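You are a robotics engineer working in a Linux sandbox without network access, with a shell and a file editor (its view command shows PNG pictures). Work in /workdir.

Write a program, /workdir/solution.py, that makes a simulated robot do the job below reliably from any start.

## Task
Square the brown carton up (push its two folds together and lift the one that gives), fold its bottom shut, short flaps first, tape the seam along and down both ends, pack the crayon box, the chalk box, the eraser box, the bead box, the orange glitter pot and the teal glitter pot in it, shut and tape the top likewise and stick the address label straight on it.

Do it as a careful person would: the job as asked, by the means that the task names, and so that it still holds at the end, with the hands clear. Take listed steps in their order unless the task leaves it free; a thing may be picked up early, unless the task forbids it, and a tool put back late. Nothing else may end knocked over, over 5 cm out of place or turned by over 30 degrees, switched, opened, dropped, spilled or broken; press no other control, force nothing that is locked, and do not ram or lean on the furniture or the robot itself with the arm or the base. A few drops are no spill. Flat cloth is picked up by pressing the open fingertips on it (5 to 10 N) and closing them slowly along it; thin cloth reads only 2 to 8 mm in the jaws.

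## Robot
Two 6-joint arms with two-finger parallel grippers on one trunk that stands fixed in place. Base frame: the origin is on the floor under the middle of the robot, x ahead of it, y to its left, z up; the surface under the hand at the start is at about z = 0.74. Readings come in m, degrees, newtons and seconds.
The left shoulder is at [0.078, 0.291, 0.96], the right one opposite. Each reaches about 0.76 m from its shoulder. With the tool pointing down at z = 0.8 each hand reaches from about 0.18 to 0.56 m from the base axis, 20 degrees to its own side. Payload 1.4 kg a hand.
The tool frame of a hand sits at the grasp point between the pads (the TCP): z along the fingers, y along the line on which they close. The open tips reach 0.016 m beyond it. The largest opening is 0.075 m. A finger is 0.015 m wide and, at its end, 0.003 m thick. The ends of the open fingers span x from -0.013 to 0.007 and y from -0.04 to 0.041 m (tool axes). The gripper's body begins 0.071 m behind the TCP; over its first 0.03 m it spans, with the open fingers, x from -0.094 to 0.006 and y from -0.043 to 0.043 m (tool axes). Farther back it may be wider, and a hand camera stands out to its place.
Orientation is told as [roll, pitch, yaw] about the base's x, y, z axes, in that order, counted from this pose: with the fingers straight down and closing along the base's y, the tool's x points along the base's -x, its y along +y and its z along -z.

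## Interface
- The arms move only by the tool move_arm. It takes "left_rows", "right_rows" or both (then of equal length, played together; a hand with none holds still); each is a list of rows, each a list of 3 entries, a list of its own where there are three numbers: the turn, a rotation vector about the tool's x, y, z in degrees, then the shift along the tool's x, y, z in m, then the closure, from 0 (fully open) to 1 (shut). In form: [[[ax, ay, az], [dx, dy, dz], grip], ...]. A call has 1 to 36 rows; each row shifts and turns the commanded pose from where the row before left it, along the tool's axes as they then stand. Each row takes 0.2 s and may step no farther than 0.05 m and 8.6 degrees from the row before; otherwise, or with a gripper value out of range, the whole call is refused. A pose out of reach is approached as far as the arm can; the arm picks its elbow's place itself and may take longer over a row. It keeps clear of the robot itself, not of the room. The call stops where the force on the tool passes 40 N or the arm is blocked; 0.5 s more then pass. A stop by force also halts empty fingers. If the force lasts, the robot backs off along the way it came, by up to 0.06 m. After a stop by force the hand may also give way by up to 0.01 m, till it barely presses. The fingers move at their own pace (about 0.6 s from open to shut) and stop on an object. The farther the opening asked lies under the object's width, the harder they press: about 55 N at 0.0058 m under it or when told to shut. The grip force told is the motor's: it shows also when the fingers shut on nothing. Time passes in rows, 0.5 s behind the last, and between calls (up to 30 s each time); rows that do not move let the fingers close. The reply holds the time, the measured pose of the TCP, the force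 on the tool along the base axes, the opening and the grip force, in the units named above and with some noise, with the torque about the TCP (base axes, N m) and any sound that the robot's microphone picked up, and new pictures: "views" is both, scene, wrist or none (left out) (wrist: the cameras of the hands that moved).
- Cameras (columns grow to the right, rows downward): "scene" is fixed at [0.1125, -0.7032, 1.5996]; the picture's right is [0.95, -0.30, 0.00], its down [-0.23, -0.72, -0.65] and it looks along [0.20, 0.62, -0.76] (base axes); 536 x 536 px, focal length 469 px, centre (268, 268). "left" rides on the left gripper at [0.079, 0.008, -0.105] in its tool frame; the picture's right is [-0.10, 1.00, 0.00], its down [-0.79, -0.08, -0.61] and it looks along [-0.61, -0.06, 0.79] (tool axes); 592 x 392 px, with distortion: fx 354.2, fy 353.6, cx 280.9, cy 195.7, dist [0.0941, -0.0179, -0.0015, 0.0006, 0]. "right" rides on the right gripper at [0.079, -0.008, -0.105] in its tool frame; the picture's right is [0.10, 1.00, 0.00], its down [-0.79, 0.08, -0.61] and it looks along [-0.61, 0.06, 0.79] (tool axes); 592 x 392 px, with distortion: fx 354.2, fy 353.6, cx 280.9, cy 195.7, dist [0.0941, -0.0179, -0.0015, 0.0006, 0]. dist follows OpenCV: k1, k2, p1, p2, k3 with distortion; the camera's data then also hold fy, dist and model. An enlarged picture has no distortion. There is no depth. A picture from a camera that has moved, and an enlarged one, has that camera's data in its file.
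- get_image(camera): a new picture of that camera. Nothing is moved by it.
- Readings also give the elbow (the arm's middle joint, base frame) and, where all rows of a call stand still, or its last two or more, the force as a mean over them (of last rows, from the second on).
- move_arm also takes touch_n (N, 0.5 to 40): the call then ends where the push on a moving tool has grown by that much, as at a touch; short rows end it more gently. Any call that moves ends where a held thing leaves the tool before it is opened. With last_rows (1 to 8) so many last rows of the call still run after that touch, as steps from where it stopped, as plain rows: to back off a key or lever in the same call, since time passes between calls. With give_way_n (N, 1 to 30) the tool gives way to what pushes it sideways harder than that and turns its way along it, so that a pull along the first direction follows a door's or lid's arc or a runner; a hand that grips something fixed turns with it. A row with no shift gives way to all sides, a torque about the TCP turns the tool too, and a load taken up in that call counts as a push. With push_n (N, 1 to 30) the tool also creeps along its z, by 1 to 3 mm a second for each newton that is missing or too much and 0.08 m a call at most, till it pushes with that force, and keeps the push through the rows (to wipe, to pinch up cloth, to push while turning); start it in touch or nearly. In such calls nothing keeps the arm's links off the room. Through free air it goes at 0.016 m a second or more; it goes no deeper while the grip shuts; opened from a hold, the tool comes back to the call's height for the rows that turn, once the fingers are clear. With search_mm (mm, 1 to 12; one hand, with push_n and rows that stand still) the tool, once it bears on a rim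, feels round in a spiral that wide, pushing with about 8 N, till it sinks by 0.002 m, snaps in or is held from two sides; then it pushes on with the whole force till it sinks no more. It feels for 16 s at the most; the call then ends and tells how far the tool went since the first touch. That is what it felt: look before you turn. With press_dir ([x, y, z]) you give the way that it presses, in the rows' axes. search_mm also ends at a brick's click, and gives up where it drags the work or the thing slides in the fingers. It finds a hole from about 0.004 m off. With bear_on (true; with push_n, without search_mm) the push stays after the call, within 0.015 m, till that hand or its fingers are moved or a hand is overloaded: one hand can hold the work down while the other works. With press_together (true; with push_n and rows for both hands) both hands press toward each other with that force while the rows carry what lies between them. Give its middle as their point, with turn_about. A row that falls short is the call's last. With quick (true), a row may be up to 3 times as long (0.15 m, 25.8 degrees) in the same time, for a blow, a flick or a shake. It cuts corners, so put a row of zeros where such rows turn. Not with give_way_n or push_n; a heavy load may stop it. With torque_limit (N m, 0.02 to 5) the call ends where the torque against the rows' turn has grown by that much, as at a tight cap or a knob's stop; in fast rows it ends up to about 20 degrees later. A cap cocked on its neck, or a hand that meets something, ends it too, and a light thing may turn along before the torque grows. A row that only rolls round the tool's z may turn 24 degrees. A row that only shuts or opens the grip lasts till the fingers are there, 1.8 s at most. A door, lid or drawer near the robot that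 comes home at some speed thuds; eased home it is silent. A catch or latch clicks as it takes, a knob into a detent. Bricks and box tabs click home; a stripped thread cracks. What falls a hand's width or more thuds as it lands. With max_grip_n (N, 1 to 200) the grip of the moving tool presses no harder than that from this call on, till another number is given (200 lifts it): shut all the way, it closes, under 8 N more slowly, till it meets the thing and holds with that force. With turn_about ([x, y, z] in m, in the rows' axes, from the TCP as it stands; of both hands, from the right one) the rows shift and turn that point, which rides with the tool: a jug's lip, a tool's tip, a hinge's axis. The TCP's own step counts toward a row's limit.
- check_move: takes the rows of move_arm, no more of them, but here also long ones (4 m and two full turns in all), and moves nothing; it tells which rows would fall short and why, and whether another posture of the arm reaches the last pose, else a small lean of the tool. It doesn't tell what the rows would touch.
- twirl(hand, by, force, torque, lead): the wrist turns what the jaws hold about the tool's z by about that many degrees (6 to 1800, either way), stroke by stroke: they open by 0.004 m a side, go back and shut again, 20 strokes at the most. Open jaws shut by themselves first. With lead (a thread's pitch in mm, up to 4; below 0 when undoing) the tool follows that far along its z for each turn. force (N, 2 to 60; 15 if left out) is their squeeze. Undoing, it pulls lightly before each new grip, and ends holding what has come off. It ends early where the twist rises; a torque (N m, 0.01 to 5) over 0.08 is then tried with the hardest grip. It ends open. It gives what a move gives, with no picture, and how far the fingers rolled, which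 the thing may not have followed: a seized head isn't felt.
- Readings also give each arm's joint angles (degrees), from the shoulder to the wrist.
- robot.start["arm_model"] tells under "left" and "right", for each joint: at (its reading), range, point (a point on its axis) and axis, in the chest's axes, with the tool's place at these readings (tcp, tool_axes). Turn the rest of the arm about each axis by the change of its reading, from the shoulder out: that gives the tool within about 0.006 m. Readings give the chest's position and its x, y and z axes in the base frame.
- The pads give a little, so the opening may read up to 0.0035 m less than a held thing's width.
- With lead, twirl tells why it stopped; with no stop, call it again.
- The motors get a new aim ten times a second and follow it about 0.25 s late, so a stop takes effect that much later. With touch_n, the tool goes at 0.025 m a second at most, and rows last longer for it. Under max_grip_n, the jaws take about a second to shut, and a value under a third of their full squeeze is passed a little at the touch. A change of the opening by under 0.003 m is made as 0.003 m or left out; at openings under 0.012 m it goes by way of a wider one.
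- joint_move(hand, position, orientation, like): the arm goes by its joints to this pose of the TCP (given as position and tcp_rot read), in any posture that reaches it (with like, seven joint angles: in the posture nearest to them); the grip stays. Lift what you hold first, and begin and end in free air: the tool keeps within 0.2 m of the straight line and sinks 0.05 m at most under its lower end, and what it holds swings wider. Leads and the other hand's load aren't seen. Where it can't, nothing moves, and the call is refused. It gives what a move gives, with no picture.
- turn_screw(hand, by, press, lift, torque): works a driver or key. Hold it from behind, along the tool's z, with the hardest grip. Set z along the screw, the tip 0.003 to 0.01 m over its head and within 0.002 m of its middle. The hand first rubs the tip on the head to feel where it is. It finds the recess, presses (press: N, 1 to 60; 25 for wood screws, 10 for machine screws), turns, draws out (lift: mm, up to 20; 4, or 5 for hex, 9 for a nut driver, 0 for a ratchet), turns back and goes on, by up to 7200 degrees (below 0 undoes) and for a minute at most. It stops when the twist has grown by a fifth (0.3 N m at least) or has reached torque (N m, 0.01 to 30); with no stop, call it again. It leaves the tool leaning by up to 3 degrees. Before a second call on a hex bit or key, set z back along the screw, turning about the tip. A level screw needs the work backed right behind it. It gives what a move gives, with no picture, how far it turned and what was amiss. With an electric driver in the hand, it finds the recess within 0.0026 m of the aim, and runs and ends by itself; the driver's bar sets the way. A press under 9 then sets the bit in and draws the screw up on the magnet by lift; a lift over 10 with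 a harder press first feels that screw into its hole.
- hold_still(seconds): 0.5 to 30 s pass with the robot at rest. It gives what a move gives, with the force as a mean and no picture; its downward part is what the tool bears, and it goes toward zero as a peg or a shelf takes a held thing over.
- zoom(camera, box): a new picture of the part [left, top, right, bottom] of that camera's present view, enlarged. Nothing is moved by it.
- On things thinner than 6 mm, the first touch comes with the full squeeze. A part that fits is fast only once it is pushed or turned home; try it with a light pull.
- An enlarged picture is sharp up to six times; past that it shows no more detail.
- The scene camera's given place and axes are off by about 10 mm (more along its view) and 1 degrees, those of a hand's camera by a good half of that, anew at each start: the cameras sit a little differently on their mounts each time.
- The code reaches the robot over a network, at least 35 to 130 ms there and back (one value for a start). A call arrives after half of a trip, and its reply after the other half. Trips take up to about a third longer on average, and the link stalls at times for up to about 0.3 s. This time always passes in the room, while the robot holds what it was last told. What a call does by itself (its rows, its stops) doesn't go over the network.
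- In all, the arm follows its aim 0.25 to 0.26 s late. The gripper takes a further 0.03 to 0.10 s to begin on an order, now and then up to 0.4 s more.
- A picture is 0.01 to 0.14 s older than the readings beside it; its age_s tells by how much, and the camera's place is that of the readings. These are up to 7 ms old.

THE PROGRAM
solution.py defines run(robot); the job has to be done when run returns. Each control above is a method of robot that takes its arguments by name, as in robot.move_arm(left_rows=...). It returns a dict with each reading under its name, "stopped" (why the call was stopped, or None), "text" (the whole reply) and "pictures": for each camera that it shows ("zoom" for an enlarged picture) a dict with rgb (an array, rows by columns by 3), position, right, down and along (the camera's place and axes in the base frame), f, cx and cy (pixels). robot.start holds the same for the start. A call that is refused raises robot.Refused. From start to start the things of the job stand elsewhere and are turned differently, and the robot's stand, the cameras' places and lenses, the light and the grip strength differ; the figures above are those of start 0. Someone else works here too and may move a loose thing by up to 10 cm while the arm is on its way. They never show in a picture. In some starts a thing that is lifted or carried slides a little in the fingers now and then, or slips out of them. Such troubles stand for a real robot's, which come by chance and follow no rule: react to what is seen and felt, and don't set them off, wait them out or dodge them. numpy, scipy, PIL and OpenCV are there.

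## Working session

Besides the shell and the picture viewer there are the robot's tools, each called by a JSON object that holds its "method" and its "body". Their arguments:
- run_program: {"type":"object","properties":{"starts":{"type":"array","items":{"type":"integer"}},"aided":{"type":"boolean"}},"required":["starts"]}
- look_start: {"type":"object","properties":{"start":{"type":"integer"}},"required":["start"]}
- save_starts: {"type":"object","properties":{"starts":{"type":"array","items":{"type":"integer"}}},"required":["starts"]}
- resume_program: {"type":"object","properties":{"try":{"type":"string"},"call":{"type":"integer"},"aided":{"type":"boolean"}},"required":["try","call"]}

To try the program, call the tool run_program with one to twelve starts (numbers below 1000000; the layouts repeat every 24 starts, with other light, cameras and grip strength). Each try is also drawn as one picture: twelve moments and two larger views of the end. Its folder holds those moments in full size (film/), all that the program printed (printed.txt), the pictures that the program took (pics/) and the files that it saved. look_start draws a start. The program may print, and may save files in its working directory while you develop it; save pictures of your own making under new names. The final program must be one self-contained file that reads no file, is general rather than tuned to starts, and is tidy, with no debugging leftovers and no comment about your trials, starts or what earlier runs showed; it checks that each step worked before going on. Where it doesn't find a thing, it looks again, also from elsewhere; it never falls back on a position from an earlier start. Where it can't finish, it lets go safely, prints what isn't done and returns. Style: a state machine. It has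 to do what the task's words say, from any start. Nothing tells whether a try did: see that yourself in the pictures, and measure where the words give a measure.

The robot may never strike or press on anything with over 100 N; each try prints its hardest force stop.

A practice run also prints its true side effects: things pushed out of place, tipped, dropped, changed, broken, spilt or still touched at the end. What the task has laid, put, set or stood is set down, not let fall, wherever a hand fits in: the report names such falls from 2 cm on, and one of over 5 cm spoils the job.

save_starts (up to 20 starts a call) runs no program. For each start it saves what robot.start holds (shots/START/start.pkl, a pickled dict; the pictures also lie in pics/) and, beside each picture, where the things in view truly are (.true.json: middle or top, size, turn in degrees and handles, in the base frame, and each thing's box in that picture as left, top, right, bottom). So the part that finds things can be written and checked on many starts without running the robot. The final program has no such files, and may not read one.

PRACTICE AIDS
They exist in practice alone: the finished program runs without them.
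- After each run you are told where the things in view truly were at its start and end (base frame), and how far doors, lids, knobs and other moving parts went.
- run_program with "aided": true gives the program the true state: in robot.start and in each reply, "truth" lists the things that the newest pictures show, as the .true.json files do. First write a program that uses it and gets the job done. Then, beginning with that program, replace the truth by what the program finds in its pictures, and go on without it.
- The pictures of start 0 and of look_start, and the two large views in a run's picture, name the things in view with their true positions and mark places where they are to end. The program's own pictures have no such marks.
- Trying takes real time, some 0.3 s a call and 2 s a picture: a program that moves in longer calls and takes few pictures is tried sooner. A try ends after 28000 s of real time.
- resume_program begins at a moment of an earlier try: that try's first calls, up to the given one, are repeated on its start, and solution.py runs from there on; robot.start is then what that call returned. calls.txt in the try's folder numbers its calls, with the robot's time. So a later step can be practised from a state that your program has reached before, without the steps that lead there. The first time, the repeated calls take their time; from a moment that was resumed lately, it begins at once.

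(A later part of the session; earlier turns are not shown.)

```bash
cd /workdir
cat > dev/clamplib.py <<'EOF'
def clamp_pose(c,n,l,beta,s):
    R=axes(cos(beta)*n+sin(beta)*l,x=s*(sin(beta)*n-cos(beta)*l))
    return Pose(c-R@vec(.006 if s>0 else -.012,0,.016),R)
def tube_true():
    t=SPY.truth['brown carton']; return level(t['centre'][0],t['centre'][1],TABLE+.0787,t['yaw'])
def parts(tag=''):
    log('    ',tag,' '.join('%s%s%s'%(n.split()[2][0].upper() if n.split()[2]!='back' else 'K',n.split()[3][0],ints(1000*vec(*t['centre']))) for n,t in sorted(SPY.truth.items()) if n.startswith('brown carton') and n.endswith('wall') and t['call']==SPY.calls))
EOF
cat dev/clamplib.py > dev/e24.py; cat >> dev/e24.py <<'EOF'
def experiment(job, body, state):
    F=job.flat; U=F.R[:,0]; V=F.R[:,1]
    def L(u,z,lean=8): return tip_at(F@vec(u,0,z),F.R@rot(Z,90)@rot(X,-lean)@DOWN)
    def Rr(u,z,lean=30): return tip_at(F@vec(u,0,z),F.R@rot(Z,90)@rot(X,lean)@DOWN)
    a=-.115
    def C(th,off=.003,r=.14): return Rr(a+.21+r*cos(th)+off*sin(th),r*sin(th)-off*cos(th),35)
    body.move(right=[(C(110,.003,.15),0*U),C(100,.003,.146),C(90)],speed=.05)
    body.move(left=[(L(a-.03,.02,45),0*U),L(a-.07,.08,45)]); snap('alone',F.p+.08*Z,.33)
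    T=tube_true(); U,V=T.R[:,0],T.R[:,1]; ph=55; l=-cos(ph)*Z+sin(ph)*V
    PL=clamp_pose(T@vec(-.1085,0,.0),U,l,32,-1); PR=clamp_pose(T@vec(.1085,0,.025),-U,l,45,1)
    log(body.left.room(PL),body.right.room(PR))
    body.move(left=[(PL.shifted(-.04*U+.02*Z),0),PL.shifted(-.012*U)]); body.settle('left'); body.move(left=PL,speed=.04); snap('left',F.p+.08*Z,.33)
    y=PR.R[:,1]*np.sign(PR.R[2,1])
    body.move(right=(PR.shifted(.0375*y),-2*U),left=2*U,speed=.05); arms('turned'); snap('right',F.p+.08*Z,.33)
    body.move(right=[(PR.shifted(.0375*y*(1-k/5)),1-k/5) for k in range(1,6)],speed=.04)
    body.move(8*U,-8*U); arms('clamp'); snap('clamp',F.p+.08*Z,.33); checkpoint('clamp')
    hl,hr=T.inverse()@PL,T.inverse()@PR
    E=Pose(vec(.43,.06,TABLE+.1213),rot(Z,-85)@rot(X,-90))
    def at(k):
        P=T.toward(E,k); low=abs(P.R[2,1])*.1213+abs(P.R[2,2])*.0787
        return Pose(vec(P.p[0],P.p[1],TABLE+low+(.02 if 0<k<1 else 0)),P.R)
    def both(P,f=8): return (P@hl,f*P.R[:,0]),(P@hr,-f*P.R[:,0])
    for ks in ([.01,.1,.2,.3],[.4,.5,.6],[.7,.8,.9,.99],[1]):
        w=[both(at(k)) for k in ks]; log([round(min(body.left.room(a[0]),body.right.room(b[0]))) for a,b in w])
        body.move([a for a,b in w],[b for a,b in w],speed=.08,spin=25); arms(ks[-1]); snap(ks[-1],F.p+.08*Z,.33); parts()
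    job.E=E; job.hl,job.hr=hl,hr; checkpoint('stood')
    U=E.R[:,0]
    body.move(0*U,0*U); body.move((E@hl).shifted(-.05*U),(E@hr).shifted(.05*U),speed=.04); snap('free',F.p+.08*Z,.33); parts(); checkpoint('free')
EOF
dev/b.sh dev/e24.py runs/024_start12/ck_0094_sq.pkl
```

```text
resume: runs/024_start12/ck_0094_sq.pkl
```

{"method": "resume_program", "body": {"try": "024_start12", "call": 94, "aided": true}}

```text
start 12: the program ran to its end; ended at 140 s after 3 calls; force stops 0; side effects: mailing right is still touched; mailing back is still touched; picture: runs/030_start12/film.png
truly, at the start (base frame, m): brown carton middle [0.397, 0.204, 0.742], turned -90.0 degrees; crayon box middle [0.587, 0.189, 0.75], turned 38.0 degrees; brown carton inside top [0.357, 0.204, 0.818], turned -90.0 degrees; chalk box middle [0.353, 0.5, 0.752], turned 122.0 degrees; eraser box middle [0.683, 0.383, 0.754], turned 34.0 degrees; bead box middle [0.46, 0.548, 0.755], turned -141.0 degrees; orange glitter pot middle [0.454, 0.361, 0.761], turned 73.0 degrees; teal glitter pot middle [0.462, 0.461, 0.761], turned 142.0 degrees; address label middle [0.425, -0.325, 0.815], turned -90.0 degrees; brown carton back bottom flap middle [0.314, 0.054, 0.751], turned to 0.0 degrees (shut 90.0, open 0.0); brown carton back wall middle [0.398, 0.054, 0.751], turned to 178.0 degrees (shut 90.0, open 0.0); brown carton front bottom flap middle [0.313, 0.204, 0.742], turned to 0.0 degrees (shut 90.0, open 0.0); brown carton back top flap middle [0.482, 0.055, 0.751], turned to 0.0 degrees (shut 90.0, open 0.0); brown carton left bottom flap middle [0.317, 0.234, 0.748], turned to 0.0 degrees (shut 90.0, open 0.0); brown carton left wall middle [0.397, 0.234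, 0.748], turned to 2.0 degrees (shut 90.0, open 0.0); red tape gun middle [0.464, -0.186, 0.769], turned 2.0 degrees
truly, at the end (base frame, m): brown carton middle [0.397, 0.141, 0.742], turned -91.0 degrees; crayon box middle [0.587, 0.189, 0.75], turned 38.0 degrees; eraser box middle [0.683, 0.383, 0.754], turned 34.0 degrees; orange glitter pot middle [0.454, 0.361, 0.761], turned 73.0 degrees; teal glitter pot middle [0.462, 0.461, 0.761], turned 142.0 degrees; address label middle [0.425, -0.325, 0.815], turned -90.0 degrees; brown carton left wall middle [0.399, 0.252, 0.819], turned to 92.7 degrees (shut 90.0, open 0.0); brown carton right wall middle [0.395, 0.038, 0.819], turned to 92.7 degrees (shut 90.0, open 0.0); brown carton left bottom flap middle [0.319, 0.253, 0.819], turned to 0.0 degrees (shut 90.0, open 0.0); brown carton left top flap middle [0.479, 0.249, 0.819], turned to 1.4 degrees (shut 90.0, open 0.0); brown carton back wall middle [0.397, 0.148, 0.895], turned to 87.3 degrees (shut 90.0, open 0.0); brown carton right bottom flap middle [0.315, 0.039, 0.818], turned to -0.0 degrees (shut 90.0, open 0.0); brown carton right top flap middle [0.475, 0.037, 0.818], turned to -0.0 degrees (shut 90.0, open 0.0); brown carton back bottom flap middle [0.313, 0.15, 0.895], turned to 0.0 degrees (shut 90.0, open 0.0); brown carton back top flap middle [0.481, 0.147, 0.895], turned to 0.0 degrees (shut 90.0, open 0.0); brown carton front bottom flap middle [0.313, 0.143, 0.742], turned to 0.2 degrees (shut 90.0, open 0.0)
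truly, parts that move: brown carton back bottom flap turns from 90 (shut) to 0 (open) degrees: 0 at the start, 0 to 0 on the way, 0 at the end; brown carton back wall turns from 90 (shut) to 0 (open) degrees: 178 at the start, 69.5 to 178 on the way, 87.3 at the end; brown carton front bottom flap turns from 90 (shut) to 0 (open) degrees: 0 at the start, 0 to 0.2 on the way, 0.2 at the end; brown carton back top flap turns from 90 (shut) to 0 (open) degrees: 0 at the start, 0 to 0 on the way, 0 at the end; brown carton left bottom flap turns from 90 (shut) to 0 (open) degrees: 0 at the start, 0 to 0 on the way, 0 at the end; brown carton left wall turns from 90 (shut) to 0 (open) degrees: 2 at the start, 2 to 110.5 on the way, 92.7 at the end; brown carton right wall turns from 90 (shut) to 0 (open) degrees: 110.5 at the start, 92.7 to 110.5 on the way, 92.7 at the end; brown carton left top flap turns from 90 (shut) to 0 (open) degrees: 0.8 at the start, 0.8 to 1.4 on the way, 1.4 at the end
failed: .py", line 551, in move
    raise Trouble(f"the {hand} arm cannot reach")
<run_path>.Trouble: the left arm cannot reach
```

```bash
cd /workdir && dev/l.sh 5 0.5
```

```text
/workdir/runs/030_start12
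   #97 alone  Lb:0 Rb:-0 Lt:1 Rt:-0 Kw:87 Lw:93 Rw:93 in (357,142,818) -91.0 F (397,141,742) tilt 0
-16.30303110000139 2.9088047586788974
Traceback (most recent call last):
  File "solution.py", line 973, in run
    experiment(job, job.body, state)
    ~~~~~~~~~~^^^^^^^^^^^^^^^^^^^^^^
  File "solution.py", line 999, in experiment
    body.move(left=[(PL.shifted(-.04*U+.02*Z),0),PL.shifted(-.012*U)]); body.settle('left'); body.move(left=PL,speed=.04); snap('left',F.p+.08*Z,.33)
    ~~~~~~~~~^^^^^^^^^^^^^^^^^^^^^^^^^^^^^^^^^^^^^^^^^^^^^^^^^^^^^^^^^
  File "solution.py", line 551, in move
    raise Trouble(f"the {hand} arm cannot reach")
<run_path>.Trouble: the left arm cannot reach

end #97 t140 wall 6
```

View /workdir/tmp/m.png

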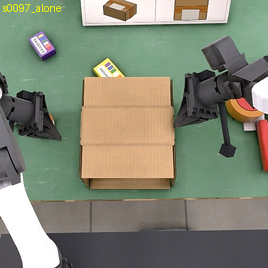

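```bash
cd /workdir && python3 - <<'EOF'
import re
a=open('src/a_head.py').read()
a=a.replace('''def unit(v):
    return np.asarray(v, float) / (np.linalg.norm(v) + 1e-12)
''','''def unit(v):
    return np.asarray(v, float) / (np.linalg.norm(v, axis=-1, keepdims=True) + 1e-12)


def dot(a, b):
    return (a * b).sum(-1)
''')
a=a.replace('''def heading(v):
    return float(np.degrees(np.arctan2(v[1], v[0])))
''','''def angle_of(x, y):
    return np.degrees(np.arctan2(y, x))


def heading(v):
    return float(angle_of(v[0], v[1]))
''')
open('src/a_head.py','w').write(a)
b=open('src/b_arm.py').read()
i=b.index('def joint_angles'); j=b.index('def levers')
b=b[:i]+'''def joint_angles(hand, pose):
    """The joint angles (elbow up) of one or many tool poses; beyond reach the elbow leaves its range."""
    s = SIDE[hand]
    x, z = pose.R[..., 0], pose.R[..., 2]
    knuckle = pose.p - .1663 * z - .044 * x - vec(.06, .3 * s, .96)
    out = unit(knuckle * vec(1, 1, 0))
    across = np.cross(Z, out)
    link = unit(z - dot(z, across)[..., None] * across)
    wrist = knuckle - .074 * link - .02 * out
    upper, fore = .264, np.hypot(.245, .06)
    span = (dot(wrist, wrist) - upper ** 2 - fore ** 2) / (2 * upper * fore)
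    bend = np.degrees(np.arccos(np.clip(span, -1, 1)))
    q2 = angle_of(wrist[..., 2], dot(wrist, out)) - angle_of(upper + fore * cos(bend), fore * sin(bend))
    q3 = bend + angle_of(.245, .06) - 100 * np.maximum(span - 1, 0)
    q4 = wrap(angle_of(dot(link, out), -link[..., 2]) - q2 - q3 + 90)
    q5 = 90 + s * angle_of(dot(z, link), dot(z, across))
    under = np.cross(across, link)
    q6 = -s * angle_of(dot(under, x), dot(np.cross(under, x), z))
    return np.stack([-s * angle_of(out[..., 0], out[..., 1]), q2, q3, q4, q5, q6], -1)


'''+b[j:]
b=b.replace('''    def room(self, *poses):
        return min(float(room_in_joints(self.angles(pose))) for pose in poses)
''','''    def all_angles(self, poses):
        foot = foot_error(self.hand, self.errors).inverse()
        q = joint_angles(self.hand, Pose(foot @ [pose.p for pose in poses], foot.R @ [pose.R for pose in poses]))
        return q - joint_errors(self.hand, q, self.errors)

    def room(self, *poses):
        return float(room_in_joints(self.all_angles(poses)).min())
''')
b=b.replace('''        q = joint_angles(self.hand, foot_error(self.hand, self.errors).inverse() @ pose)
        return q - joint_errors(self.hand, q, self.errors)[0]
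''','''        return self.all_angles([pose])[0]
''')
open('src/b_arm.py','w').write(b)
d=open('src/d_body.py').read()
d=d.replace('''    def route(self, hand, goal):''','''    def ease(self, hand, ways, obstacles=(), width=None):
        """For ways of equally many poses: the least room on each, in degrees or millimetres."""
        q = self.arms[hand].all_angles([pose for way in ways for pose in way])
        room = room_in_joints(q).reshape(len(ways), -1).min(1)
        q = q.reshape(len(ways), -1, 6)
        hopeful = np.nonzero(room > -5)[0]
        if len(hopeful):
            gaps = self.clearance(hand, q[hopeful].reshape(-1, 6), obstacles, False, width)
            room[hopeful] = np.minimum(room[hopeful], 1000 * gaps.reshape(len(hopeful), -1).min(1) + 5)
        return room

    def route(self, hand, goal):''')
d=d.replace('def clearance(self, hand, q, obstacles, others=True):','def clearance(self, hand, q, obstacles, others=True, width=None):').replace('middles, radii = self.arms[hand].balls(q)\n','middles, radii = self.arms[hand].balls(q, width)\n')
open('src/d_body.py','w').write(d)
EOF
cat src/*.py > tmp/lib.py; cat > dev/reach3.py <<'EOF'
from off import *
from layouts import layout
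import time
b=fake_body()
def clamp_pose(c,n,l,beta,s):
    R=axes(cos(beta)*n+sin(beta)*l,x=s*(sin(beta)*n-cos(beta)*l))
    return Pose(c-R@vec(.006 if s>0 else -.012,0,.016),R)
def path(T,E):
    out=[]
    for k in np.linspace(0,1,5):
        P=T.toward(E,k); low=abs(P.R[2,1])*.1213+abs(P.R[2,2])*.0787
        out.append(Pose(vec(P.p[0],P.p[1],TABLE+low+(.02 if 0<k<1 else 0)),P.R))
    return out
opts=[(be,s,ph) for be,s in ((20,-1),(32,-1),(20,1),(32,1),(45,1),(58,1)) for ph in range(20,101,10)]
holds={h:[clamp_pose(vec(-.1085*SIDE[h],0,.012 if h=='left' else .025),X*SIDE[h],-cos(ph)*Z+sin(ph)*Y,be,s) for be,s,ph in opts] for h in HANDS}
tab=block(BASE,(0,-1,.5),(1,1,.74))
for n in range(24):
    c=layout(n)['brown carton inside']; F=level(c['top'][0],c['top'][1],TABLE,c['yaw'])@level(.075,.04,0,0)
    T=F@level(-.01,0,.0787,0)
    res=[]
    for x in (.33,.37,.41,.45):
      for y in (-.03,.03,.09):
        for yaw in (-100,-85,-70):
            E=Pose(vec(x,y,TABLE+.1213),rot(Z,yaw)@rot(X,-90)); W=path(T,E)
            e={h:b.ease(h,[[P@H for P in W] for H in holds[h]],[tab]) for h in HANDS}
            res.append((round(min(v.max() for v in e.values())),x,y,yaw,[opts[v.argmax()] for v in e.values()]))
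    res.sort(reverse=True); print(n,T.p[:2],c['yaw'],res[0],'| n>5:',sum(r[0]>5 for r in res),'x45:',max(r[0] for r in res if r[1]==.45))
EOF
cd dev; time python3 reach3.py
```

```text
0 [ 0.39  -0.029] 14.0 (-137, 0.41, 0.03, -100, [(20, -1, 50), (58, 1, 40)]) | n>5: 0 x45: -138
1 [ 0.499 -0.026] -26.0 (-76, 0.45, 0.09, -70, [(32, -1, 50), (58, 1, 70)]) | n>5: 0 x45: -76
2 [0.365 0.156] -61.0 (8, 0.33, 0.03, -70, [(45, 1, 20), (32, 1, 80)]) | n>5: 4 x45: -1
3 [0.439 0.125] -70.0 (19, 0.33, 0.03, -85, [(32, 1, 50), (45, 1, 60)]) | n>5: 24 x45: 10
4 [ 0.441 -0.031] -108.0 (11, 0.41, -0.03, -100, [(45, 1, 70), (32, -1, 50)]) | n>5: 17 x45: 10
5 [0.44  0.089] -110.0 (13, 0.37, -0.03, -100, [(58, 1, 70), (32, -1, 50)]) | n>5: 15 x45: 11
6 [0.4   0.055] -90.0 (14, 0.33, 0.03, -85, [(45, 1, 50), (32, 1, 50)]) | n>5: 19 x45: 10
7 [0.518 0.046] -87.0 (21, 0.37, 0.03, -85, [(45, 1, 60), (45, 1, 70)]) | n>5: 30 x45: 17
8 [0.501 0.061] -102.0 (13, 0.45, -0.03, -100, [(45, 1, 80), (32, -1, 60)]) | n>5: 25 x45: 13
9 [0.445 0.106] -114.0 (13, 0.37, -0.03, -100, [(58, 1, 70), (32, -1, 50)]) | n>5: 15 x45: 9
10 [ 0.443 -0.091] -124.0 (5, 0.41, 0.03, -100, [(58, 1, 80), (32, -1, 30)]) | n>5: 0 x45: 2
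11 [ 0.502 -0.04 ] -91.0 (19, 0.37, -0.03, -100, [(32, 1, 70), (45, 1, 50)]) | n>5: 29 x45: 16
12 [0.397 0.139] -90.0 (13, 0.33, 0.03, -85, [(58, 1, 60), (32, -1, 50)]) | n>5: 17 x45: 4
13 [0.326 0.01 ] -94.0 (12, 0.33, -0.03, -100, [(32, 1, 50), (32, 1, 30)]) | n>5: 6 x45: 2
14 [0.451 0.047] -97.0 (13, 0.41, -0.03, -100, [(45, 1, 70), (32, -1, 50)]) | n>5: 22 x45: 9
15 [0.51  0.037] -68.0 (14, 0.37, 0.03, -85, [(32, -1, 50), (58, 1, 70)]) | n>5: 24 x45: 12
16 [ 0.338 -0.047] -96.0 (12, 0.33, -0.03, -100, [(32, 1, 50), (32, 1, 40)]) | n>5: 9 x45: 4
17 [0.489 0.085] -80.0 (21, 0.37, 0.03, -85, [(45, 1, 60), (45, 1, 70)]) | n>5: 27 x45: 18
18 [0.528 0.142] -8.0 (-223, 0.45, 0.09, -70, [(32, -1, 60), (58, 1, 70)]) | n>5: 0 x45: -223
19 [ 0.286 -0.004] -102.0 (-1, 0.33, 0.03, -100, [(32, 1, 60), (32, -1, 20)]) | n>5: 0 x45: -6
20 [0.445 0.118] -94.0 (13, 0.41, 0.09, -85, [(58, 1, 70), (32, -1, 60)]) | n>5: 23 x45: 6
21 [0.492 0.016] -69.0 (13, 0.37, 0.09, -70, [(32, -1, 50), (58, 1, 80)]) | n>5: 22 x45: 12
22 [ 0.391 -0.038] -109.0 (5, 0.41, 0.03, -100, [(32, 1, 80), (32, -1, 30)]) | n>5: 0 x45: 2
23 [0.367 0.061] -117.0 (5, 0.41, 0.03, -100, [(58, 1, 80), (32, -1, 30)]) | n>5: 0 x45: 2
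real	0m7.602s
user	0m7.660s
sys	0m0.074s
```

```bash
cd /workdir && cat >> dev/clamplib.py <<'EOF'
def turn_path(T,E,ks,half=vec(.1085,.1213,.0787)):
    out=[]
    for k in ks:
        P=T.toward(E,k); low=np.abs(P.R[2])@half
        out.append(Pose(vec(P.p[0],P.p[1],TABLE+low+(.02 if 0<k<1 else 0)),P.R))
    return out
def plan_clamp(body,T,E):
    opts=[(be,s,ph) for be,s in ((20,-1),(32,-1),(20,1),(32,1),(45,1),(58,1)) for ph in range(20,101,10)]
    W=turn_path(T,E,np.linspace(0,1,5)); out={}
    for h in HANDS:
        holds=[clamp_pose(vec(-.1085*SIDE[h],0,.012 if h=='left' else .025),X*SIDE[h],-cos(ph)*Z+sin(ph)*Y,be,s) for be,s,ph in opts]
        e=body.ease(h,[[P@H for P in W] for H in holds],[block(BASE,(0,-1,.5),(1,1,.74))]); k=e.argmax(); out[h]=holds[k]; log(h,opts[k],round(e[k]))
    return out['left'],out['right']
EOF
cat dev/clamplib.py > dev/e24.py; cat >> dev/e24.py <<'EOF'
def experiment(job, body, state):
    F=job.flat; U=F.R[:,0]; V=F.R[:,1]
    def L(u,z,lean=8): return tip_at(F@vec(u,0,z),F.R@rot(Z,90)@rot(X,-lean)@DOWN)
    def Rr(u,z,lean=30): return tip_at(F@vec(u,0,z),F.R@rot(Z,90)@rot(X,lean)@DOWN)
    a=-.115
    def C(th,off=.003,r=.14): return Rr(a+.21+r*cos(th)+off*sin(th),r*sin(th)-off*cos(th),35)
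    body.move(right=[(C(110,.003,.15),0*U),C(100,.003,.146),C(90)],speed=.05)
    body.move(left=[(L(a-.03,.02,45),0*U),L(a-.07,.08,45)]); snap('alone',F.p+.08*Z,.33)
    T=tube_true(); U,V=T.R[:,0],T.R[:,1]
    E=Pose(vec(.37,.0,TABLE+.1213),rot(Z,-90)@rot(X,-90))
    hl,hr=plan_clamp(body,T,E); PL,PR=T@hl,T@hr
    body.move(left=[(PL.shifted(-.04*U+.02*Z),0),PL.shifted(-.012*U)]); body.settle('left'); body.move(left=PL,speed=.04); snap('left',F.p+.08*Z,.33)
    y=PR.R[:,1]*np.sign(PR.R[2,1])
    body.move(right=(PR.shifted(.0375*y),-2*U),left=2*U,speed=.05); arms('turned'); snap('right',F.p+.08*Z,.33)
    body.move(right=[(PR.shifted(.0375*y*(1-k/5)),1-k/5) for k in range(1,6)],speed=.04)
    body.move(8*U,-8*U); arms('clamp'); snap('clamp',F.p+.08*Z,.33); checkpoint('clamp')
    def both(P,f=8): return (P@hl,f*P.R[:,0]),(P@hr,-f*P.R[:,0])
    for ks in ([.01,.1,.2,.3],[.4,.5,.6],[.7,.8,.9,.99],[1]):
        w=[both(P) for P in turn_path(T,E,ks)]
        body.move([a for a,b in w],[b for a,b in w],speed=.08,spin=25); arms(ks[-1]); snap(ks[-1],F.p+.08*Z,.33); parts()
    job.E=E; job.hl,job.hr=hl,hr; checkpoint('stood')
    U=E.R[:,0]
    body.move(0*U,0*U); body.move((E@hl).shifted(-.05*U),(E@hr).shifted(.05*U),speed=.04); snap('free',F.p+.08*Z,.33); parts(); checkpoint('free')
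EOF
dev/b.sh dev/e24.py runs/024_start12/ck_0094_sq.pkl
```

```text
resume: runs/024_start12/ck_0094_sq.pkl
```

{"method": "resume_program", "body": {"try": "024_start12", "call": 94, "aided": true}}

```text
start 12: the program ran to its end; ended at 166 s after 24 calls; force stops 0; side effects: none; picture: runs/031_start12/film.png
truly, at the start (base frame, m): brown carton middle [0.397, 0.204, 0.742], turned -90.0 degrees; crayon box middle [0.587, 0.189, 0.75], turned 38.0 degrees; brown carton inside top [0.357, 0.204, 0.818], turned -90.0 degrees; chalk box middle [0.353, 0.5, 0.752], turned 122.0 degrees; eraser box middle [0.683, 0.383, 0.754], turned 34.0 degrees; bead box middle [0.46, 0.548, 0.755], turned -141.0 degrees; orange glitter pot middle [0.454, 0.361, 0.761], turned 73.0 degrees; teal glitter pot middle [0.462, 0.461, 0.761], turned 142.0 degrees; address label middle [0.425, -0.325, 0.815], turned -90.0 degrees; brown carton back bottom flap middle [0.314, 0.054, 0.751], turned to 0.0 degrees (shut 90.0, open 0.0); brown carton back wall middle [0.398, 0.054, 0.751], turned to 178.0 degrees (shut 90.0, open 0.0); brown carton front bottom flap middle [0.313, 0.204, 0.742], turned to 0.0 degrees (shut 90.0, open 0.0); brown carton back top flap middle [0.482, 0.055, 0.751], turned to 0.0 degrees (shut 90.0, open 0.0); brown carton left bottom flap middle [0.317, 0.234, 0.748], turned to 0.0 degrees (shut 90.0, open 0.0); brown carton left wall middle [0.397, 0.234, 0.748], turned to 2.0 degrees (shut 90.0, open 0.0); red tape gun middle [0.464, -0.186, 0.769], turned 2.0 degrees
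truly, at the end (base frame, m): brown carton middle [0.418, 0.179, 0.755], turned -81.0 degrees; crayon box middle [0.587, 0.189, 0.75], turned 38.0 degrees; brown carton inside top [0.375, 0.166, 0.829], turned -81.0 degrees; chalk box middle [0.353, 0.5, 0.752], turned 122.0 degrees; eraser box middle [0.683, 0.383, 0.754], turned 34.0 degrees; bead box middle [0.46, 0.548, 0.755], turned -141.0 degrees; orange glitter pot middle [0.454, 0.361, 0.761], turned 73.0 degrees; teal glitter pot middle [0.462, 0.461, 0.761], turned 142.0 degrees; address label middle [0.425, -0.325, 0.815], turned -90.0 degrees; brown carton left wall middle [0.41, 0.217, 0.802], turned to 32.6 degrees (shut 90.0, open 0.0); brown carton left bottom flap middle [0.331, 0.206, 0.798], turned to 0.0 degrees (shut 90.0, open 0.0); red tape gun middle [0.464, -0.186, 0.769], turned 2.0 degrees; brown carton left top flap middle [0.489, 0.229, 0.807], turned to 0.3 degrees (shut 90.0, open 0.0); brown carton front bottom flap middle [0.335, 0.167, 0.751], turned to 1.3 degrees (shut 90.0, open 0.0); brown carton back wall middle [0.433, 0.047, 0.829], turned to 147.4 degrees (shut 90.0, open 0.0); brown carton back bottom flap middle [0.35, 0.035, 0.824], turned to 0.2 degrees (shut 90.0, open 0.0)
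truly, parts that move: brown carton back bottom flap turns from 90 (shut) to 0 (open) degrees: 0 at the start, 0 to 0.2 on the way, 0.2 at the end; brown carton back wall turns from 90 (shut) to 0 (open) degrees: 178 at the start, 69.5 to 178 on the way, 147.4 at the end; brown carton front bottom flap turns from 90 (shut) to 0 (open) degrees: 0 at the start, 0 to 1.4 on the way, 1.3 at the end; brown carton back top flap turns from 90 (shut) to 0 (open) degrees: 0 at the start, 0 to 0 on the way, 0 at the end; brown carton left bottom flap turns from 90 (shut) to 0 (open) degrees: 0 at the start, 0 to 0 on the way, 0 at the end; brown carton left wall turns from 90 (shut) to 0 (open) degrees: 2 at the start, 2 to 110.5 on the way, 32.6 at the end; brown carton right wall turns from 90 (shut) to 0 (open) degrees: 110.5 at the start, 38.8 to 110.5 on the way, 38.8 at the end; brown carton left top flap turns from 90 (shut) to 0 (open) degrees: 0.8 at the start, 0.3 to 1.4 on the way, 0.3 at the end
```

```bash
cd /workdir && dev/l.sh 5 0.5
```

```text
/workdir/runs/031_start12
   #97 alone  Lb:0 Rb:-0 Lt:1 Rt:-0 Kw:87 Lw:93 Rw:93 in (357,142,818) -91.0 F (397,141,742) tilt 0
left (58, 1, 60) 15
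right (32, -1, 50) 9
   #102 left  Lb:0 Rb:-0 Lt:1 Rt:-0 Kw:87 Lw:93 Rw:93 in (357,142,818) -91.0 F (397,141,742) tilt 0
#103 t151 turned l (402,258,822) e(-1,1,-7) r(1,2,1) f(1,-3,0) w75 | r (434,37,899) e(9,10,31) r(3,-5,0) f(-7,-6,1) w0
   #104 right  Lb:0 Rb:-0 Lt:1 Rt:0 Kw:92 Lw:88 Rw:88 in (370,144,818) -89.0 F (410,145,742) tilt 0
#106 t154 clamp l (395,247,826) e(-8,-10,-2) r(-1,1,-1) f(1,-6,0) w75 | r (401,35,849) e(0,7,11) r(2,-2,1) f(-1,5,0) w75
   #107 clamp  Lb:0 Rb:2 Lt:1 Rt:0 Kw:114 Lw:66 Rw:66 in (371,165,846) -84.0 F (413,146,773) tilt 17
== clamp #107 t154 wall 30
#108 t156 0.3 l (387,189,904) e(-12,-25,12) r(-5,-1,-5) f(0,-2,-2) w75 | r (397,9,916) e(-4,24,15) r(4,-3,4) f(-4,-5,3) w75
   #109 0.3  Kb:0 Lb:0 Rb:2 Rt:0 Kw:133 Lw:47 Rw:47 in (369,169,855) -78.0 F (415,146,785) tilt 25
      Kw(424,102,931) Lw(400,219,815) Rw(439,29,902)
#110 t158 0.6 l (387,148,921) e(-4,-24,14) r(-6,-1,-3) f(-1,-2,-2) w75 | r (396,-33,927) e(-4,24,15) r(5,-3,4) f(-2,-3,2) w75
   #111 0.6  Kb:0 Lb:0 Rb:1 Lt:1 Kw:136 Lw:44 Rw:44 in (381,150,838) -81.0 F (418,172,763) tilt 11
      Kw(438,46,847) Lw(411,212,827) Rw(445,6,783)
#112 t161 0.99 l (383,94,891) e(3,-23,12) r(-5,-2,0) f(-1,-2,0) w75 | r (394,-89,885) e(3,23,8) r(5,-1,-1) f(0,-1,3) w75
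   #113 0.99  Kb:0 Lb:0 Rb:1 Kt:0 Kw:136 Lw:44 Rw:44 in (373,166,823) -81.0 F (418,173,750) tilt 5
      Kw(426,65,857) Lw(406,224,805) Rw(438,14,802)
#114 t162 1 l (382,92,873) e(2,-24,15) r(-6,-1,0) f(0,-3,-2) w75 | r (390,-90,867) e(0,23,12) r(5,-1,-1) f(1,-1,1) w75
   #115 1  Kb:0 Lb:0 Rb:1 Kt:0 Kw:141 Lw:39 Rw:39 in (374,165,825) -81.0 F (418,174,752) tilt 4
      Kw(429,55,846) Lw(407,219,803) Rw(440,10,794)
== stood #115 t162 wall 42
   #118 free  Kb:0 Fb:1 Lb:0 Ft:2 Lt:0 Kw:147 Lw:33 in (374,165,825) -81.0 F (418,179,755) tilt 6
      Kw(433,47,829) Lw(410,217,802)
== free #118 t166 wall 48
end #118 t166 wall 48
```

View /workdir/tmp/m.png

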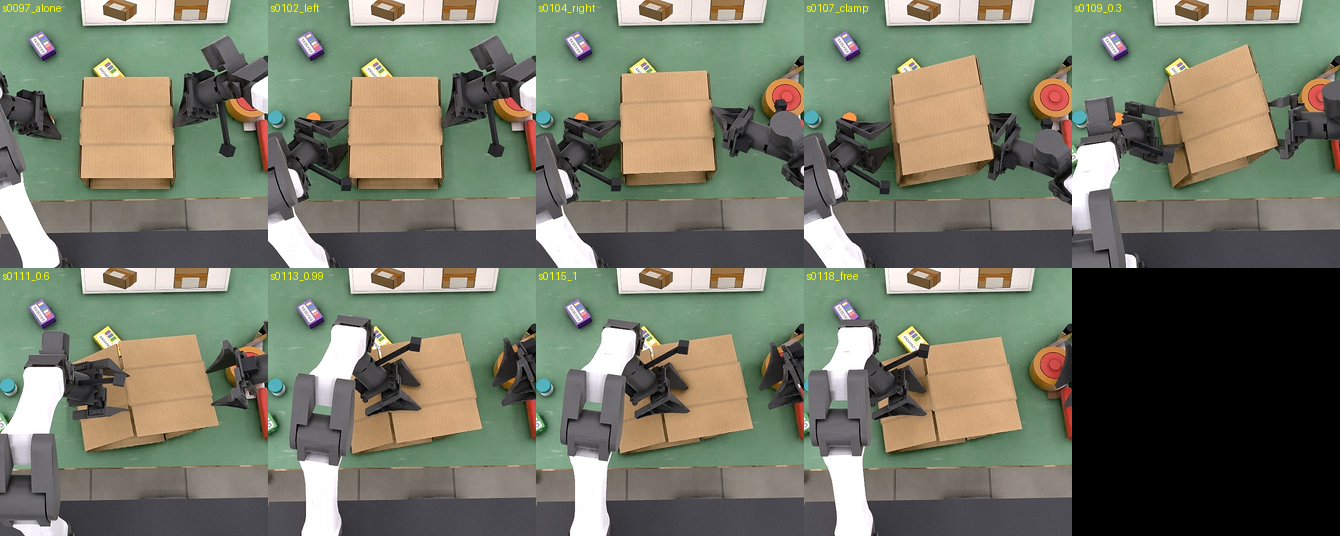

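```bash
cd /workdir
cat dev/clamplib.py > dev/e25.py; cat >> dev/e25.py <<'EOF'
def pinch(K,bend):
    d=cos(bend)*Y-sin(bend)*Z
    return K@Pose(-.045*d,axes(d,x=-X))
def experiment(job, body, state):
    F=job.flat; U=F.R[:,0]; V=F.R[:,1]
    def L(u,z,lean=8): return tip_at(F@vec(u,0,z),F.R@rot(Z,90)@rot(X,-lean)@DOWN)
    def Rr(u,z,lean=30): return tip_at(F@vec(u,0,z),F.R@rot(Z,90)@rot(X,lean)@DOWN)
    a=-.115
    def C(th,off=.003,r=.14): return Rr(a+.21+r*cos(th)+off*sin(th),r*sin(th)-off*cos(th),35)
    body.move(right=[(C(110,.003,.15),0*U),C(100,.003,.146),C(90)],speed=.05)
    body.move(left=[(L(a-.03,.02,45),0*U),L(a-.07,.08,45)]); snap('alone',F.p+.08*Z,.33)
    T=tube_true(); U,V=T.R[:,0],T.R[:,1]
    K=T@Pose(vec(0,-.0465,.0768),np.eye(3)); P=pinch(K,50)
    body.obstacles['tube']=block(T,(-.11,-.125,-.08),(.11,.125,.08))
    log(body.left.room(P),body.clearance('left',body.left.angles(P),[]))
    body.travel('left',P.shifted(-.05*V+.03*Z),0); body.move(left=P.shifted(-.05*V-.012*Z)); body.settle('left'); checkpoint('before')
    body.move(left=[P.shifted(-.008*Z),P],speed=.06); snap('in',F.p+.1*Z,.33); snap('wrist',cam='left')
    body.move(left=[1,1,1,1,1],max_grip_n=25); arms('shut'); log(SPY.last['left_grip_force']); snap('shut',F.p+.1*Z,.33)
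    body.move(right=[C(80,.003,.15),C(65,.01,.16),C(60,.05,.2)],speed=.08); snap('off',F.p+.1*Z,.33); checkpoint('pinched'); body.obstacles.pop('tube'); body.park('right')
    E=Pose(vec(.40,0,TABLE+.1213),rot(Z,-20)@rot(X,-90))@Pose(vec(0,-.0465,.0768),np.eye(3))
    def at(k):
        Q=K.toward(E,k); return pinch(Pose(Q.p+Z*.05*np.sin(np.pi*k)**.5*(0<k<1),Q.R),50-30*k)
    log([round(body.left.room(at(k))) for k in np.linspace(0,1,11)])
    for ks in ([.1,.2,.3],[.4,.5,.6],[.7,.8,.9],[1]):
        body.move(left=[at(k) for k in ks],speed=.08,spin=25); arms(ks[-1],['left']); snap(ks[-1],F.p+.08*Z,.33); parts()
    job.E=E; checkpoint('stood')
EOF
dev/b.sh dev/e25.py runs/024_start12/ck_0094_sq.pkl
```

```text
resume: runs/024_start12/ck_0094_sq.pkl
```

{"method": "resume_program", "body": {"try": "024_start12", "call": 94, "aided": true}}

```text
start 12: the program ran to its end; ended at 167 s after 24 calls; force stops 0; side effects: mailing back bottom is still touched; picture: runs/032_start12/film.png
truly, at the start (base frame, m): brown carton middle [0.397, 0.204, 0.742], turned -90.0 degrees; crayon box middle [0.587, 0.189, 0.75], turned 38.0 degrees; brown carton inside top [0.357, 0.204, 0.818], turned -90.0 degrees; chalk box middle [0.353, 0.5, 0.752], turned 122.0 degrees; eraser box middle [0.683, 0.383, 0.754], turned 34.0 degrees; bead box middle [0.46, 0.548, 0.755], turned -141.0 degrees; orange glitter pot middle [0.454, 0.361, 0.761], turned 73.0 degrees; teal glitter pot middle [0.462, 0.461, 0.761], turned 142.0 degrees; address label middle [0.425, -0.325, 0.815], turned -90.0 degrees; brown carton back bottom flap middle [0.314, 0.054, 0.751], turned to 0.0 degrees (shut 90.0, open 0.0); brown carton back wall middle [0.398, 0.054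, 0.751], turned to 178.0 degrees (shut 90.0, open 0.0); brown carton front bottom flap middle [0.313, 0.204, 0.742], turned to 0.0 degrees (shut 90.0, open 0.0); brown carton back top flap middle [0.482, 0.055, 0.751], turned to 0.0 degrees (shut 90.0, open 0.0); brown carton left bottom flap middle [0.317, 0.234, 0.748], turned to 0.0 degrees (shut 90.0, open 0.0); brown carton left wall middle [0.397, 0.234, 0.748], turned to 2.0 degrees (shut 90.0, open 0.0); red tape gun middle [0.464, -0.186, 0.769], turned 2.0 degrees
truly, at the end (base frame, m): crayon box middle [0.599, 0.19, 0.75], turned 40.0 degrees; chalk box middle [0.353, 0.5, 0.752], turned 122.0 degrees; eraser box middle [0.683, 0.383, 0.754], turned 34.0 degrees; bead box middle [0.46, 0.548, 0.755], turned -141.0 degrees; orange glitter pot middle [0.454, 0.361, 0.761], turned 73.0 degrees; teal glitter pot middle [0.462, 0.461, 0.761], turned 142.0 degrees; address label middle [0.425, -0.325, 0.815], turned -90.0 degrees; brown carton back bottom flap middle [0.431, 0.075, 0.934], turned to -113.5 degrees (shut 90.0, open 0.0); brown carton back wall middle [0.445, 0.106, 0.902], turned to 97.3 degrees (shut 90.0, open 0.0); brown carton back top flap middle [0.477, 0.183, 0.908], turned to 0.0 degrees (shut 90.0, open 0.0); brown carton right bottom flap middle [0.509, -0.001, 0.822], turned to -0.0 degrees (shut 90.0, open 0.0); brown carton left wall middle [0.342, 0.155, 0.822], turned to 82.7 degrees (shut 90.0, open 0.0); brown carton left bottom flap middle [0.312, 0.081, 0.815], turned to 0.0 degrees (shut 90.0, open 0.0); brown carton left top flap middle [0.372, 0.229, 0.829], turned to -1.0 degrees (shut 90.0, open 0.0); brown carton front bottom flap middle [0.405, 0.045, 0.745], turned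 to 4.6 degrees (shut 90.0, open 0.0); red tape gun middle [0.464, -0.186, 0.769], turned 2.0 degrees
truly, parts that move: brown carton back bottom flap turns from 90 (shut) to 0 (open) degrees: 0 at the start, -113.5 to 0 on the way, -113.5 at the end; brown carton back wall turns from 90 (shut) to 0 (open) degrees: 178 at the start, 69.5 to 178 on the way, 97.3 at the end; brown carton front bottom flap turns from 90 (shut) to 0 (open) degrees: 0 at the start, 0 to 4.6 on the way, 4.6 at the end; brown carton back top flap turns from 90 (shut) to 0 (open) degrees: 0 at the start, 0 to 0 on the way, 0 at the end; brown carton left bottom flap turns from 90 (shut) to 0 (open) degrees: 0 at the start, 0 to 0 on the way, 0 at the end; brown carton left wall turns from 90 (shut) to 0 (open) degrees: 2 at the start, 2 to 110.5 on the way, 82.7 at the end; brown carton right wall turns from 90 (shut) to 0 (open) degrees: 110.5 at the start, 48.6 to 110.5 on the way, 82.7 at the end; brown carton left top flap turns from 90 (shut) to 0 (open) degrees: 0.8 at the start, -1 to 1.4 on the way, -1 at the end
```

```bash
cd /workdir && dev/l.sh 5 0.5
```

```text
/workdir/runs/032_start12
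   #97 alone  Lb:0 Rb:-0 Lt:1 Rt:-0 Kw:87 Lw:93 Rw:93 in (357,142,818) -91.0 F (397,141,742) tilt 0
40.43476465992748 [0.069]
== before #102 t148 wall 19
   #104 in  Kb:-3 Lb:0 Rb:-0 Kt:0 Rt:-0 Kw:92 Lw:88 Rw:88 in (349,140,818) -86.0 F (402,148,743) tilt 1
   #105 wrist  Kb:-3 Lb:0 Rb:-0 Kt:0 Rt:-0 Kw:92 Lw:88 Rw:88 in (349,140,818) -86.0 F (402,149,743) tilt 1
#106 t152 shut l (320,151,906) e(-12,11,-12) r(3,3,-1) f(2,-1,1) w36 | r (402,37,898) e(8,8,18) r(4,-2,0) f(0,1,-4) w0
1.0
   #107 shut  Kb:-6 Fb:0 Lb:0 Rb:-0 Kt:0 Rt:-0 Kw:94 Rw:86 in (349,140,818) -86.0 F (411,155,745) tilt 4
   #109 off  Kb:-13 Fb:0 Lb:0 Rb:-0 Kw:104 Lw:76 Rw:76 in (349,140,818) -86.0 F (423,162,755) tilt 8
== pinched #109 t155 wall 31
[40, 51, 44, 38, 32, 26, 21, 16, 10, 5, 4]
#111 t161 0.3 l (384,115,992) e(22,-5,21) r(0,-7,-2) f(0,0,-10) w10
   #112 0.3  Kb:-17 Fb:0 Lb:0 Rb:-0 Kt:0 Kw:132 Rw:49 in (408,197,889) -78.0 F (424,173,808) tilt 27
      Kw(475,123,943) Rw(469,49,908)
#113 t163 0.6 l (414,104,992) e(22,2,11) r(1,-6,-2) f(-2,0,-4) w10
   #114 0.6  Kb:-53 Fb:0 Lb:0 Rb:-0 Kt:0 Kw:119 Rw:61 in (417,149,862) -52.0 F (460,143,787) tilt 23
      Kw(482,140,938) Rw(531,63,902)
#115 t165 0.9 l (427,94,971) e(4,8,8) r(2,-2,0) f(-1,-1,1) w4
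   #116 0.9  Kb:-96 Lb:0 Rb:-0 Kt:0 Kw:98 Lw:82 Rw:82 in (416,92,835) -26.0 F (439,119,757) tilt 8
      Kw(446,127,910) Lw(347,169,821) Rw(538,77,846)
#117 t166 1 l (437,79,954) e(4,-1,19) r(-1,-4,-2) f(0,0,1) w3
   #118 1  Kb:-114 Lb:0 Rb:-0 Kt:0 Kw:97 Lw:83 Rw:83 in (417,81,822) -22.0 F (437,122,749) tilt 5
      Kw(445,106,902) Lw(342,155,822) Rw(540,73,829)
== stood #118 t166 wall 50
end #118 t166 wall 50
```

View /workdir/tmp/m.png

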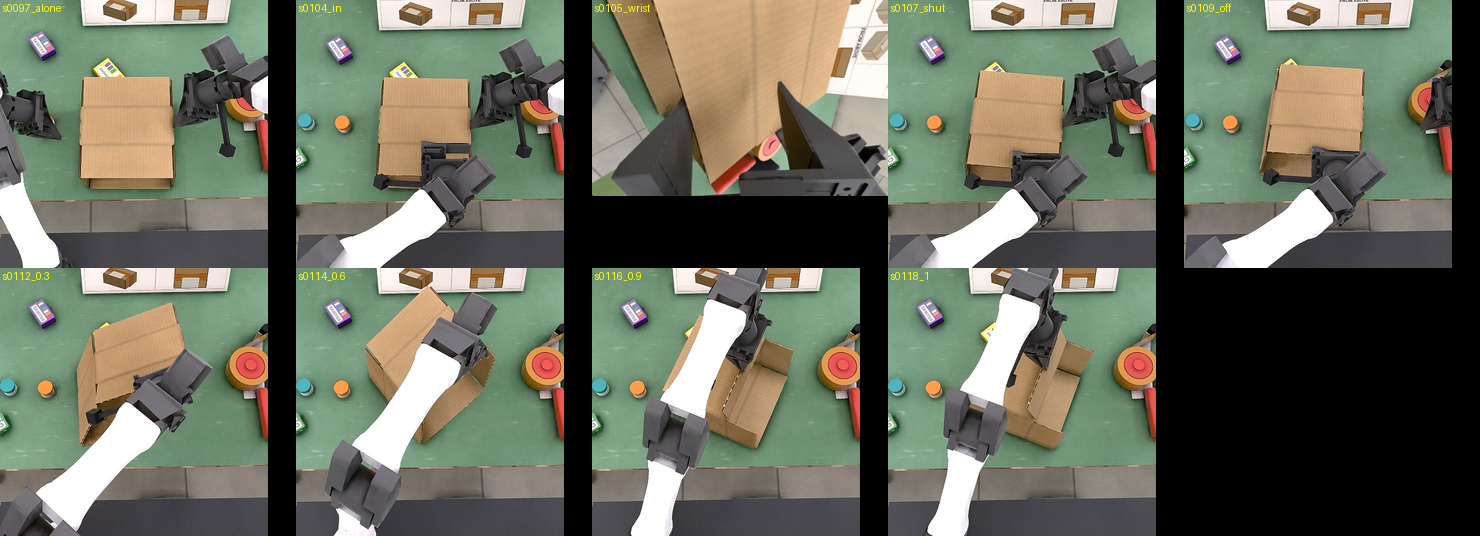

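```bash
cd /workdir
cat > dev/reach4.py <<'EOF'
from off import *
b=fake_body()
def pinch(K,bend,skew,s=1,u=0):
    d=cos(bend)*Y-sin(bend)*Z; R=axes(d,x=-X*s); R=rot(np.cross(X,d),skew)@R
    return K@Pose(-.045*d+u*X,R)
for hand in HANDS:
 for y in (0,.12):
  for x in (.30,.35,.40,.45,.5):
    s='%s x%.2f y%.2f '%(hand,x,y)
    for yaw in (-65,-90,-115):
        K=level(x,y,TABLE+.155,yaw)@level(0,-.0465,0,0); best=None
        for bend in range(0,61,5):
            o=[(sk,sd) for sk in range(-45,46,15) for sd in (1,-1)]
            e=b.ease(hand,[[pinch(K,bend,sk,sd),pinch(K,bend,sk,sd).shifted(-.05*K.R[:,1])] for sk,sd in o])
            if e.max()>8: best=(bend,o[e.argmax()]); break
        s+=' | %d: %s'%(yaw,best)
    print(s)
print('max TCP height by pitch, left, x .3 .36 .42 at y .05')
for pitch in (45,60,75,90,105):
    print(pitch,[max([z for z in np.arange(.9,1.25,.01) if b.left.room(Pose(vec(x,.05,z),axes(cos(pitch)*X-sin(pitch)*Z,x=Y)))>5] or [0]).__round__(2) for x in (.3,.36,.42,.48)])
EOF
cd dev; python3 reach4.py | sed 's/np.float64//g'
```

```text
left x0.30 y0.00  | -65: None | -90: None | -115: None
left x0.35 y0.00  | -65: (60, (-15, 1)) | -90: None | -115: (40, (-45, -1))
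left x0.40 y0.00  | -65: (30, (-15, 1)) | -90: (40, (15, 1)) | -115: (25, (-45, -1))
left x0.45 y0.00  | -65: (25, (-30, 1)) | -90: (25, (-15, 1)) | -115: (15, (-45, -1))
left x0.50 y0.00  | -65: (15, (-30, 1)) | -90: (15, (0, 1)) | -115: (10, (-45, -1))
left x0.30 y0.12  | -65: None | -90: None | -115: None
left x0.35 y0.12  | -65: (60, (0, 1)) | -90: None | -115: (35, (-45, -1))
left x0.40 y0.12  | -65: (30, (0, 1)) | -90: (40, (30, 1)) | -115: (30, (-30, -1))
left x0.45 y0.12  | -65: (20, (0, 1)) | -90: (25, (0, 1)) | -115: (15, (-30, -1))
left x0.50 y0.12  | -65: (15, (-15, 1)) | -90: (15, (0, 1)) | -115: (10, (-30, -1))
right x0.30 y0.00  | -65: None | -90: None | -115: None
right x0.35 y0.00  | -65: (40, (45, 1)) | -90: None | -115: (60, (15, -1))
right x0.40 y0.00  | -65: (25, (45, 1)) | -90: (40, (-15, -1)) | -115: (30, (15, -1))
right x0.45 y0.00  | -65: (15, (45, 1)) | -90: (25, (15, -1)) | -115: (25, (30, -1))
right x0.50 y0.00  | -65: (10, (45, 1)) | -90: (15, (0, -1)) | -115: (15, (30, -1))
right x0.30 y0.12  | -65: None | -90: None | -115: None
right x0.35 y0.12  | -65: (30, (45, 1)) | -90: None | -115: None
right x0.40 y0.12  | -65: (25, (45, 1)) | -90: (45, (0, -1)) | -115: (35, (30, -1))
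right x0.45 y0.12  | -65: (15, (45, 1)) | -90: (25, (15, -1)) | -115: (25, (30, -1))
right x0.50 y0.12  | -65: (10, (45, 1)) | -90: (10, (45, 1)) | -115: (15, (30, -1))
max TCP height by pitch, left, x .3 .36 .42 at y .05
45 [(1.15), (1.17), (1.17), (1.15)]
60 [(1.1), (1.1), (1.09), (1.07)]
75 [(1.04), (1.04), (1.02), (0.98)]
90 [(0.99), (0.97), (0.93), 0]
105 [(0.93), 0, 0, 0]
```

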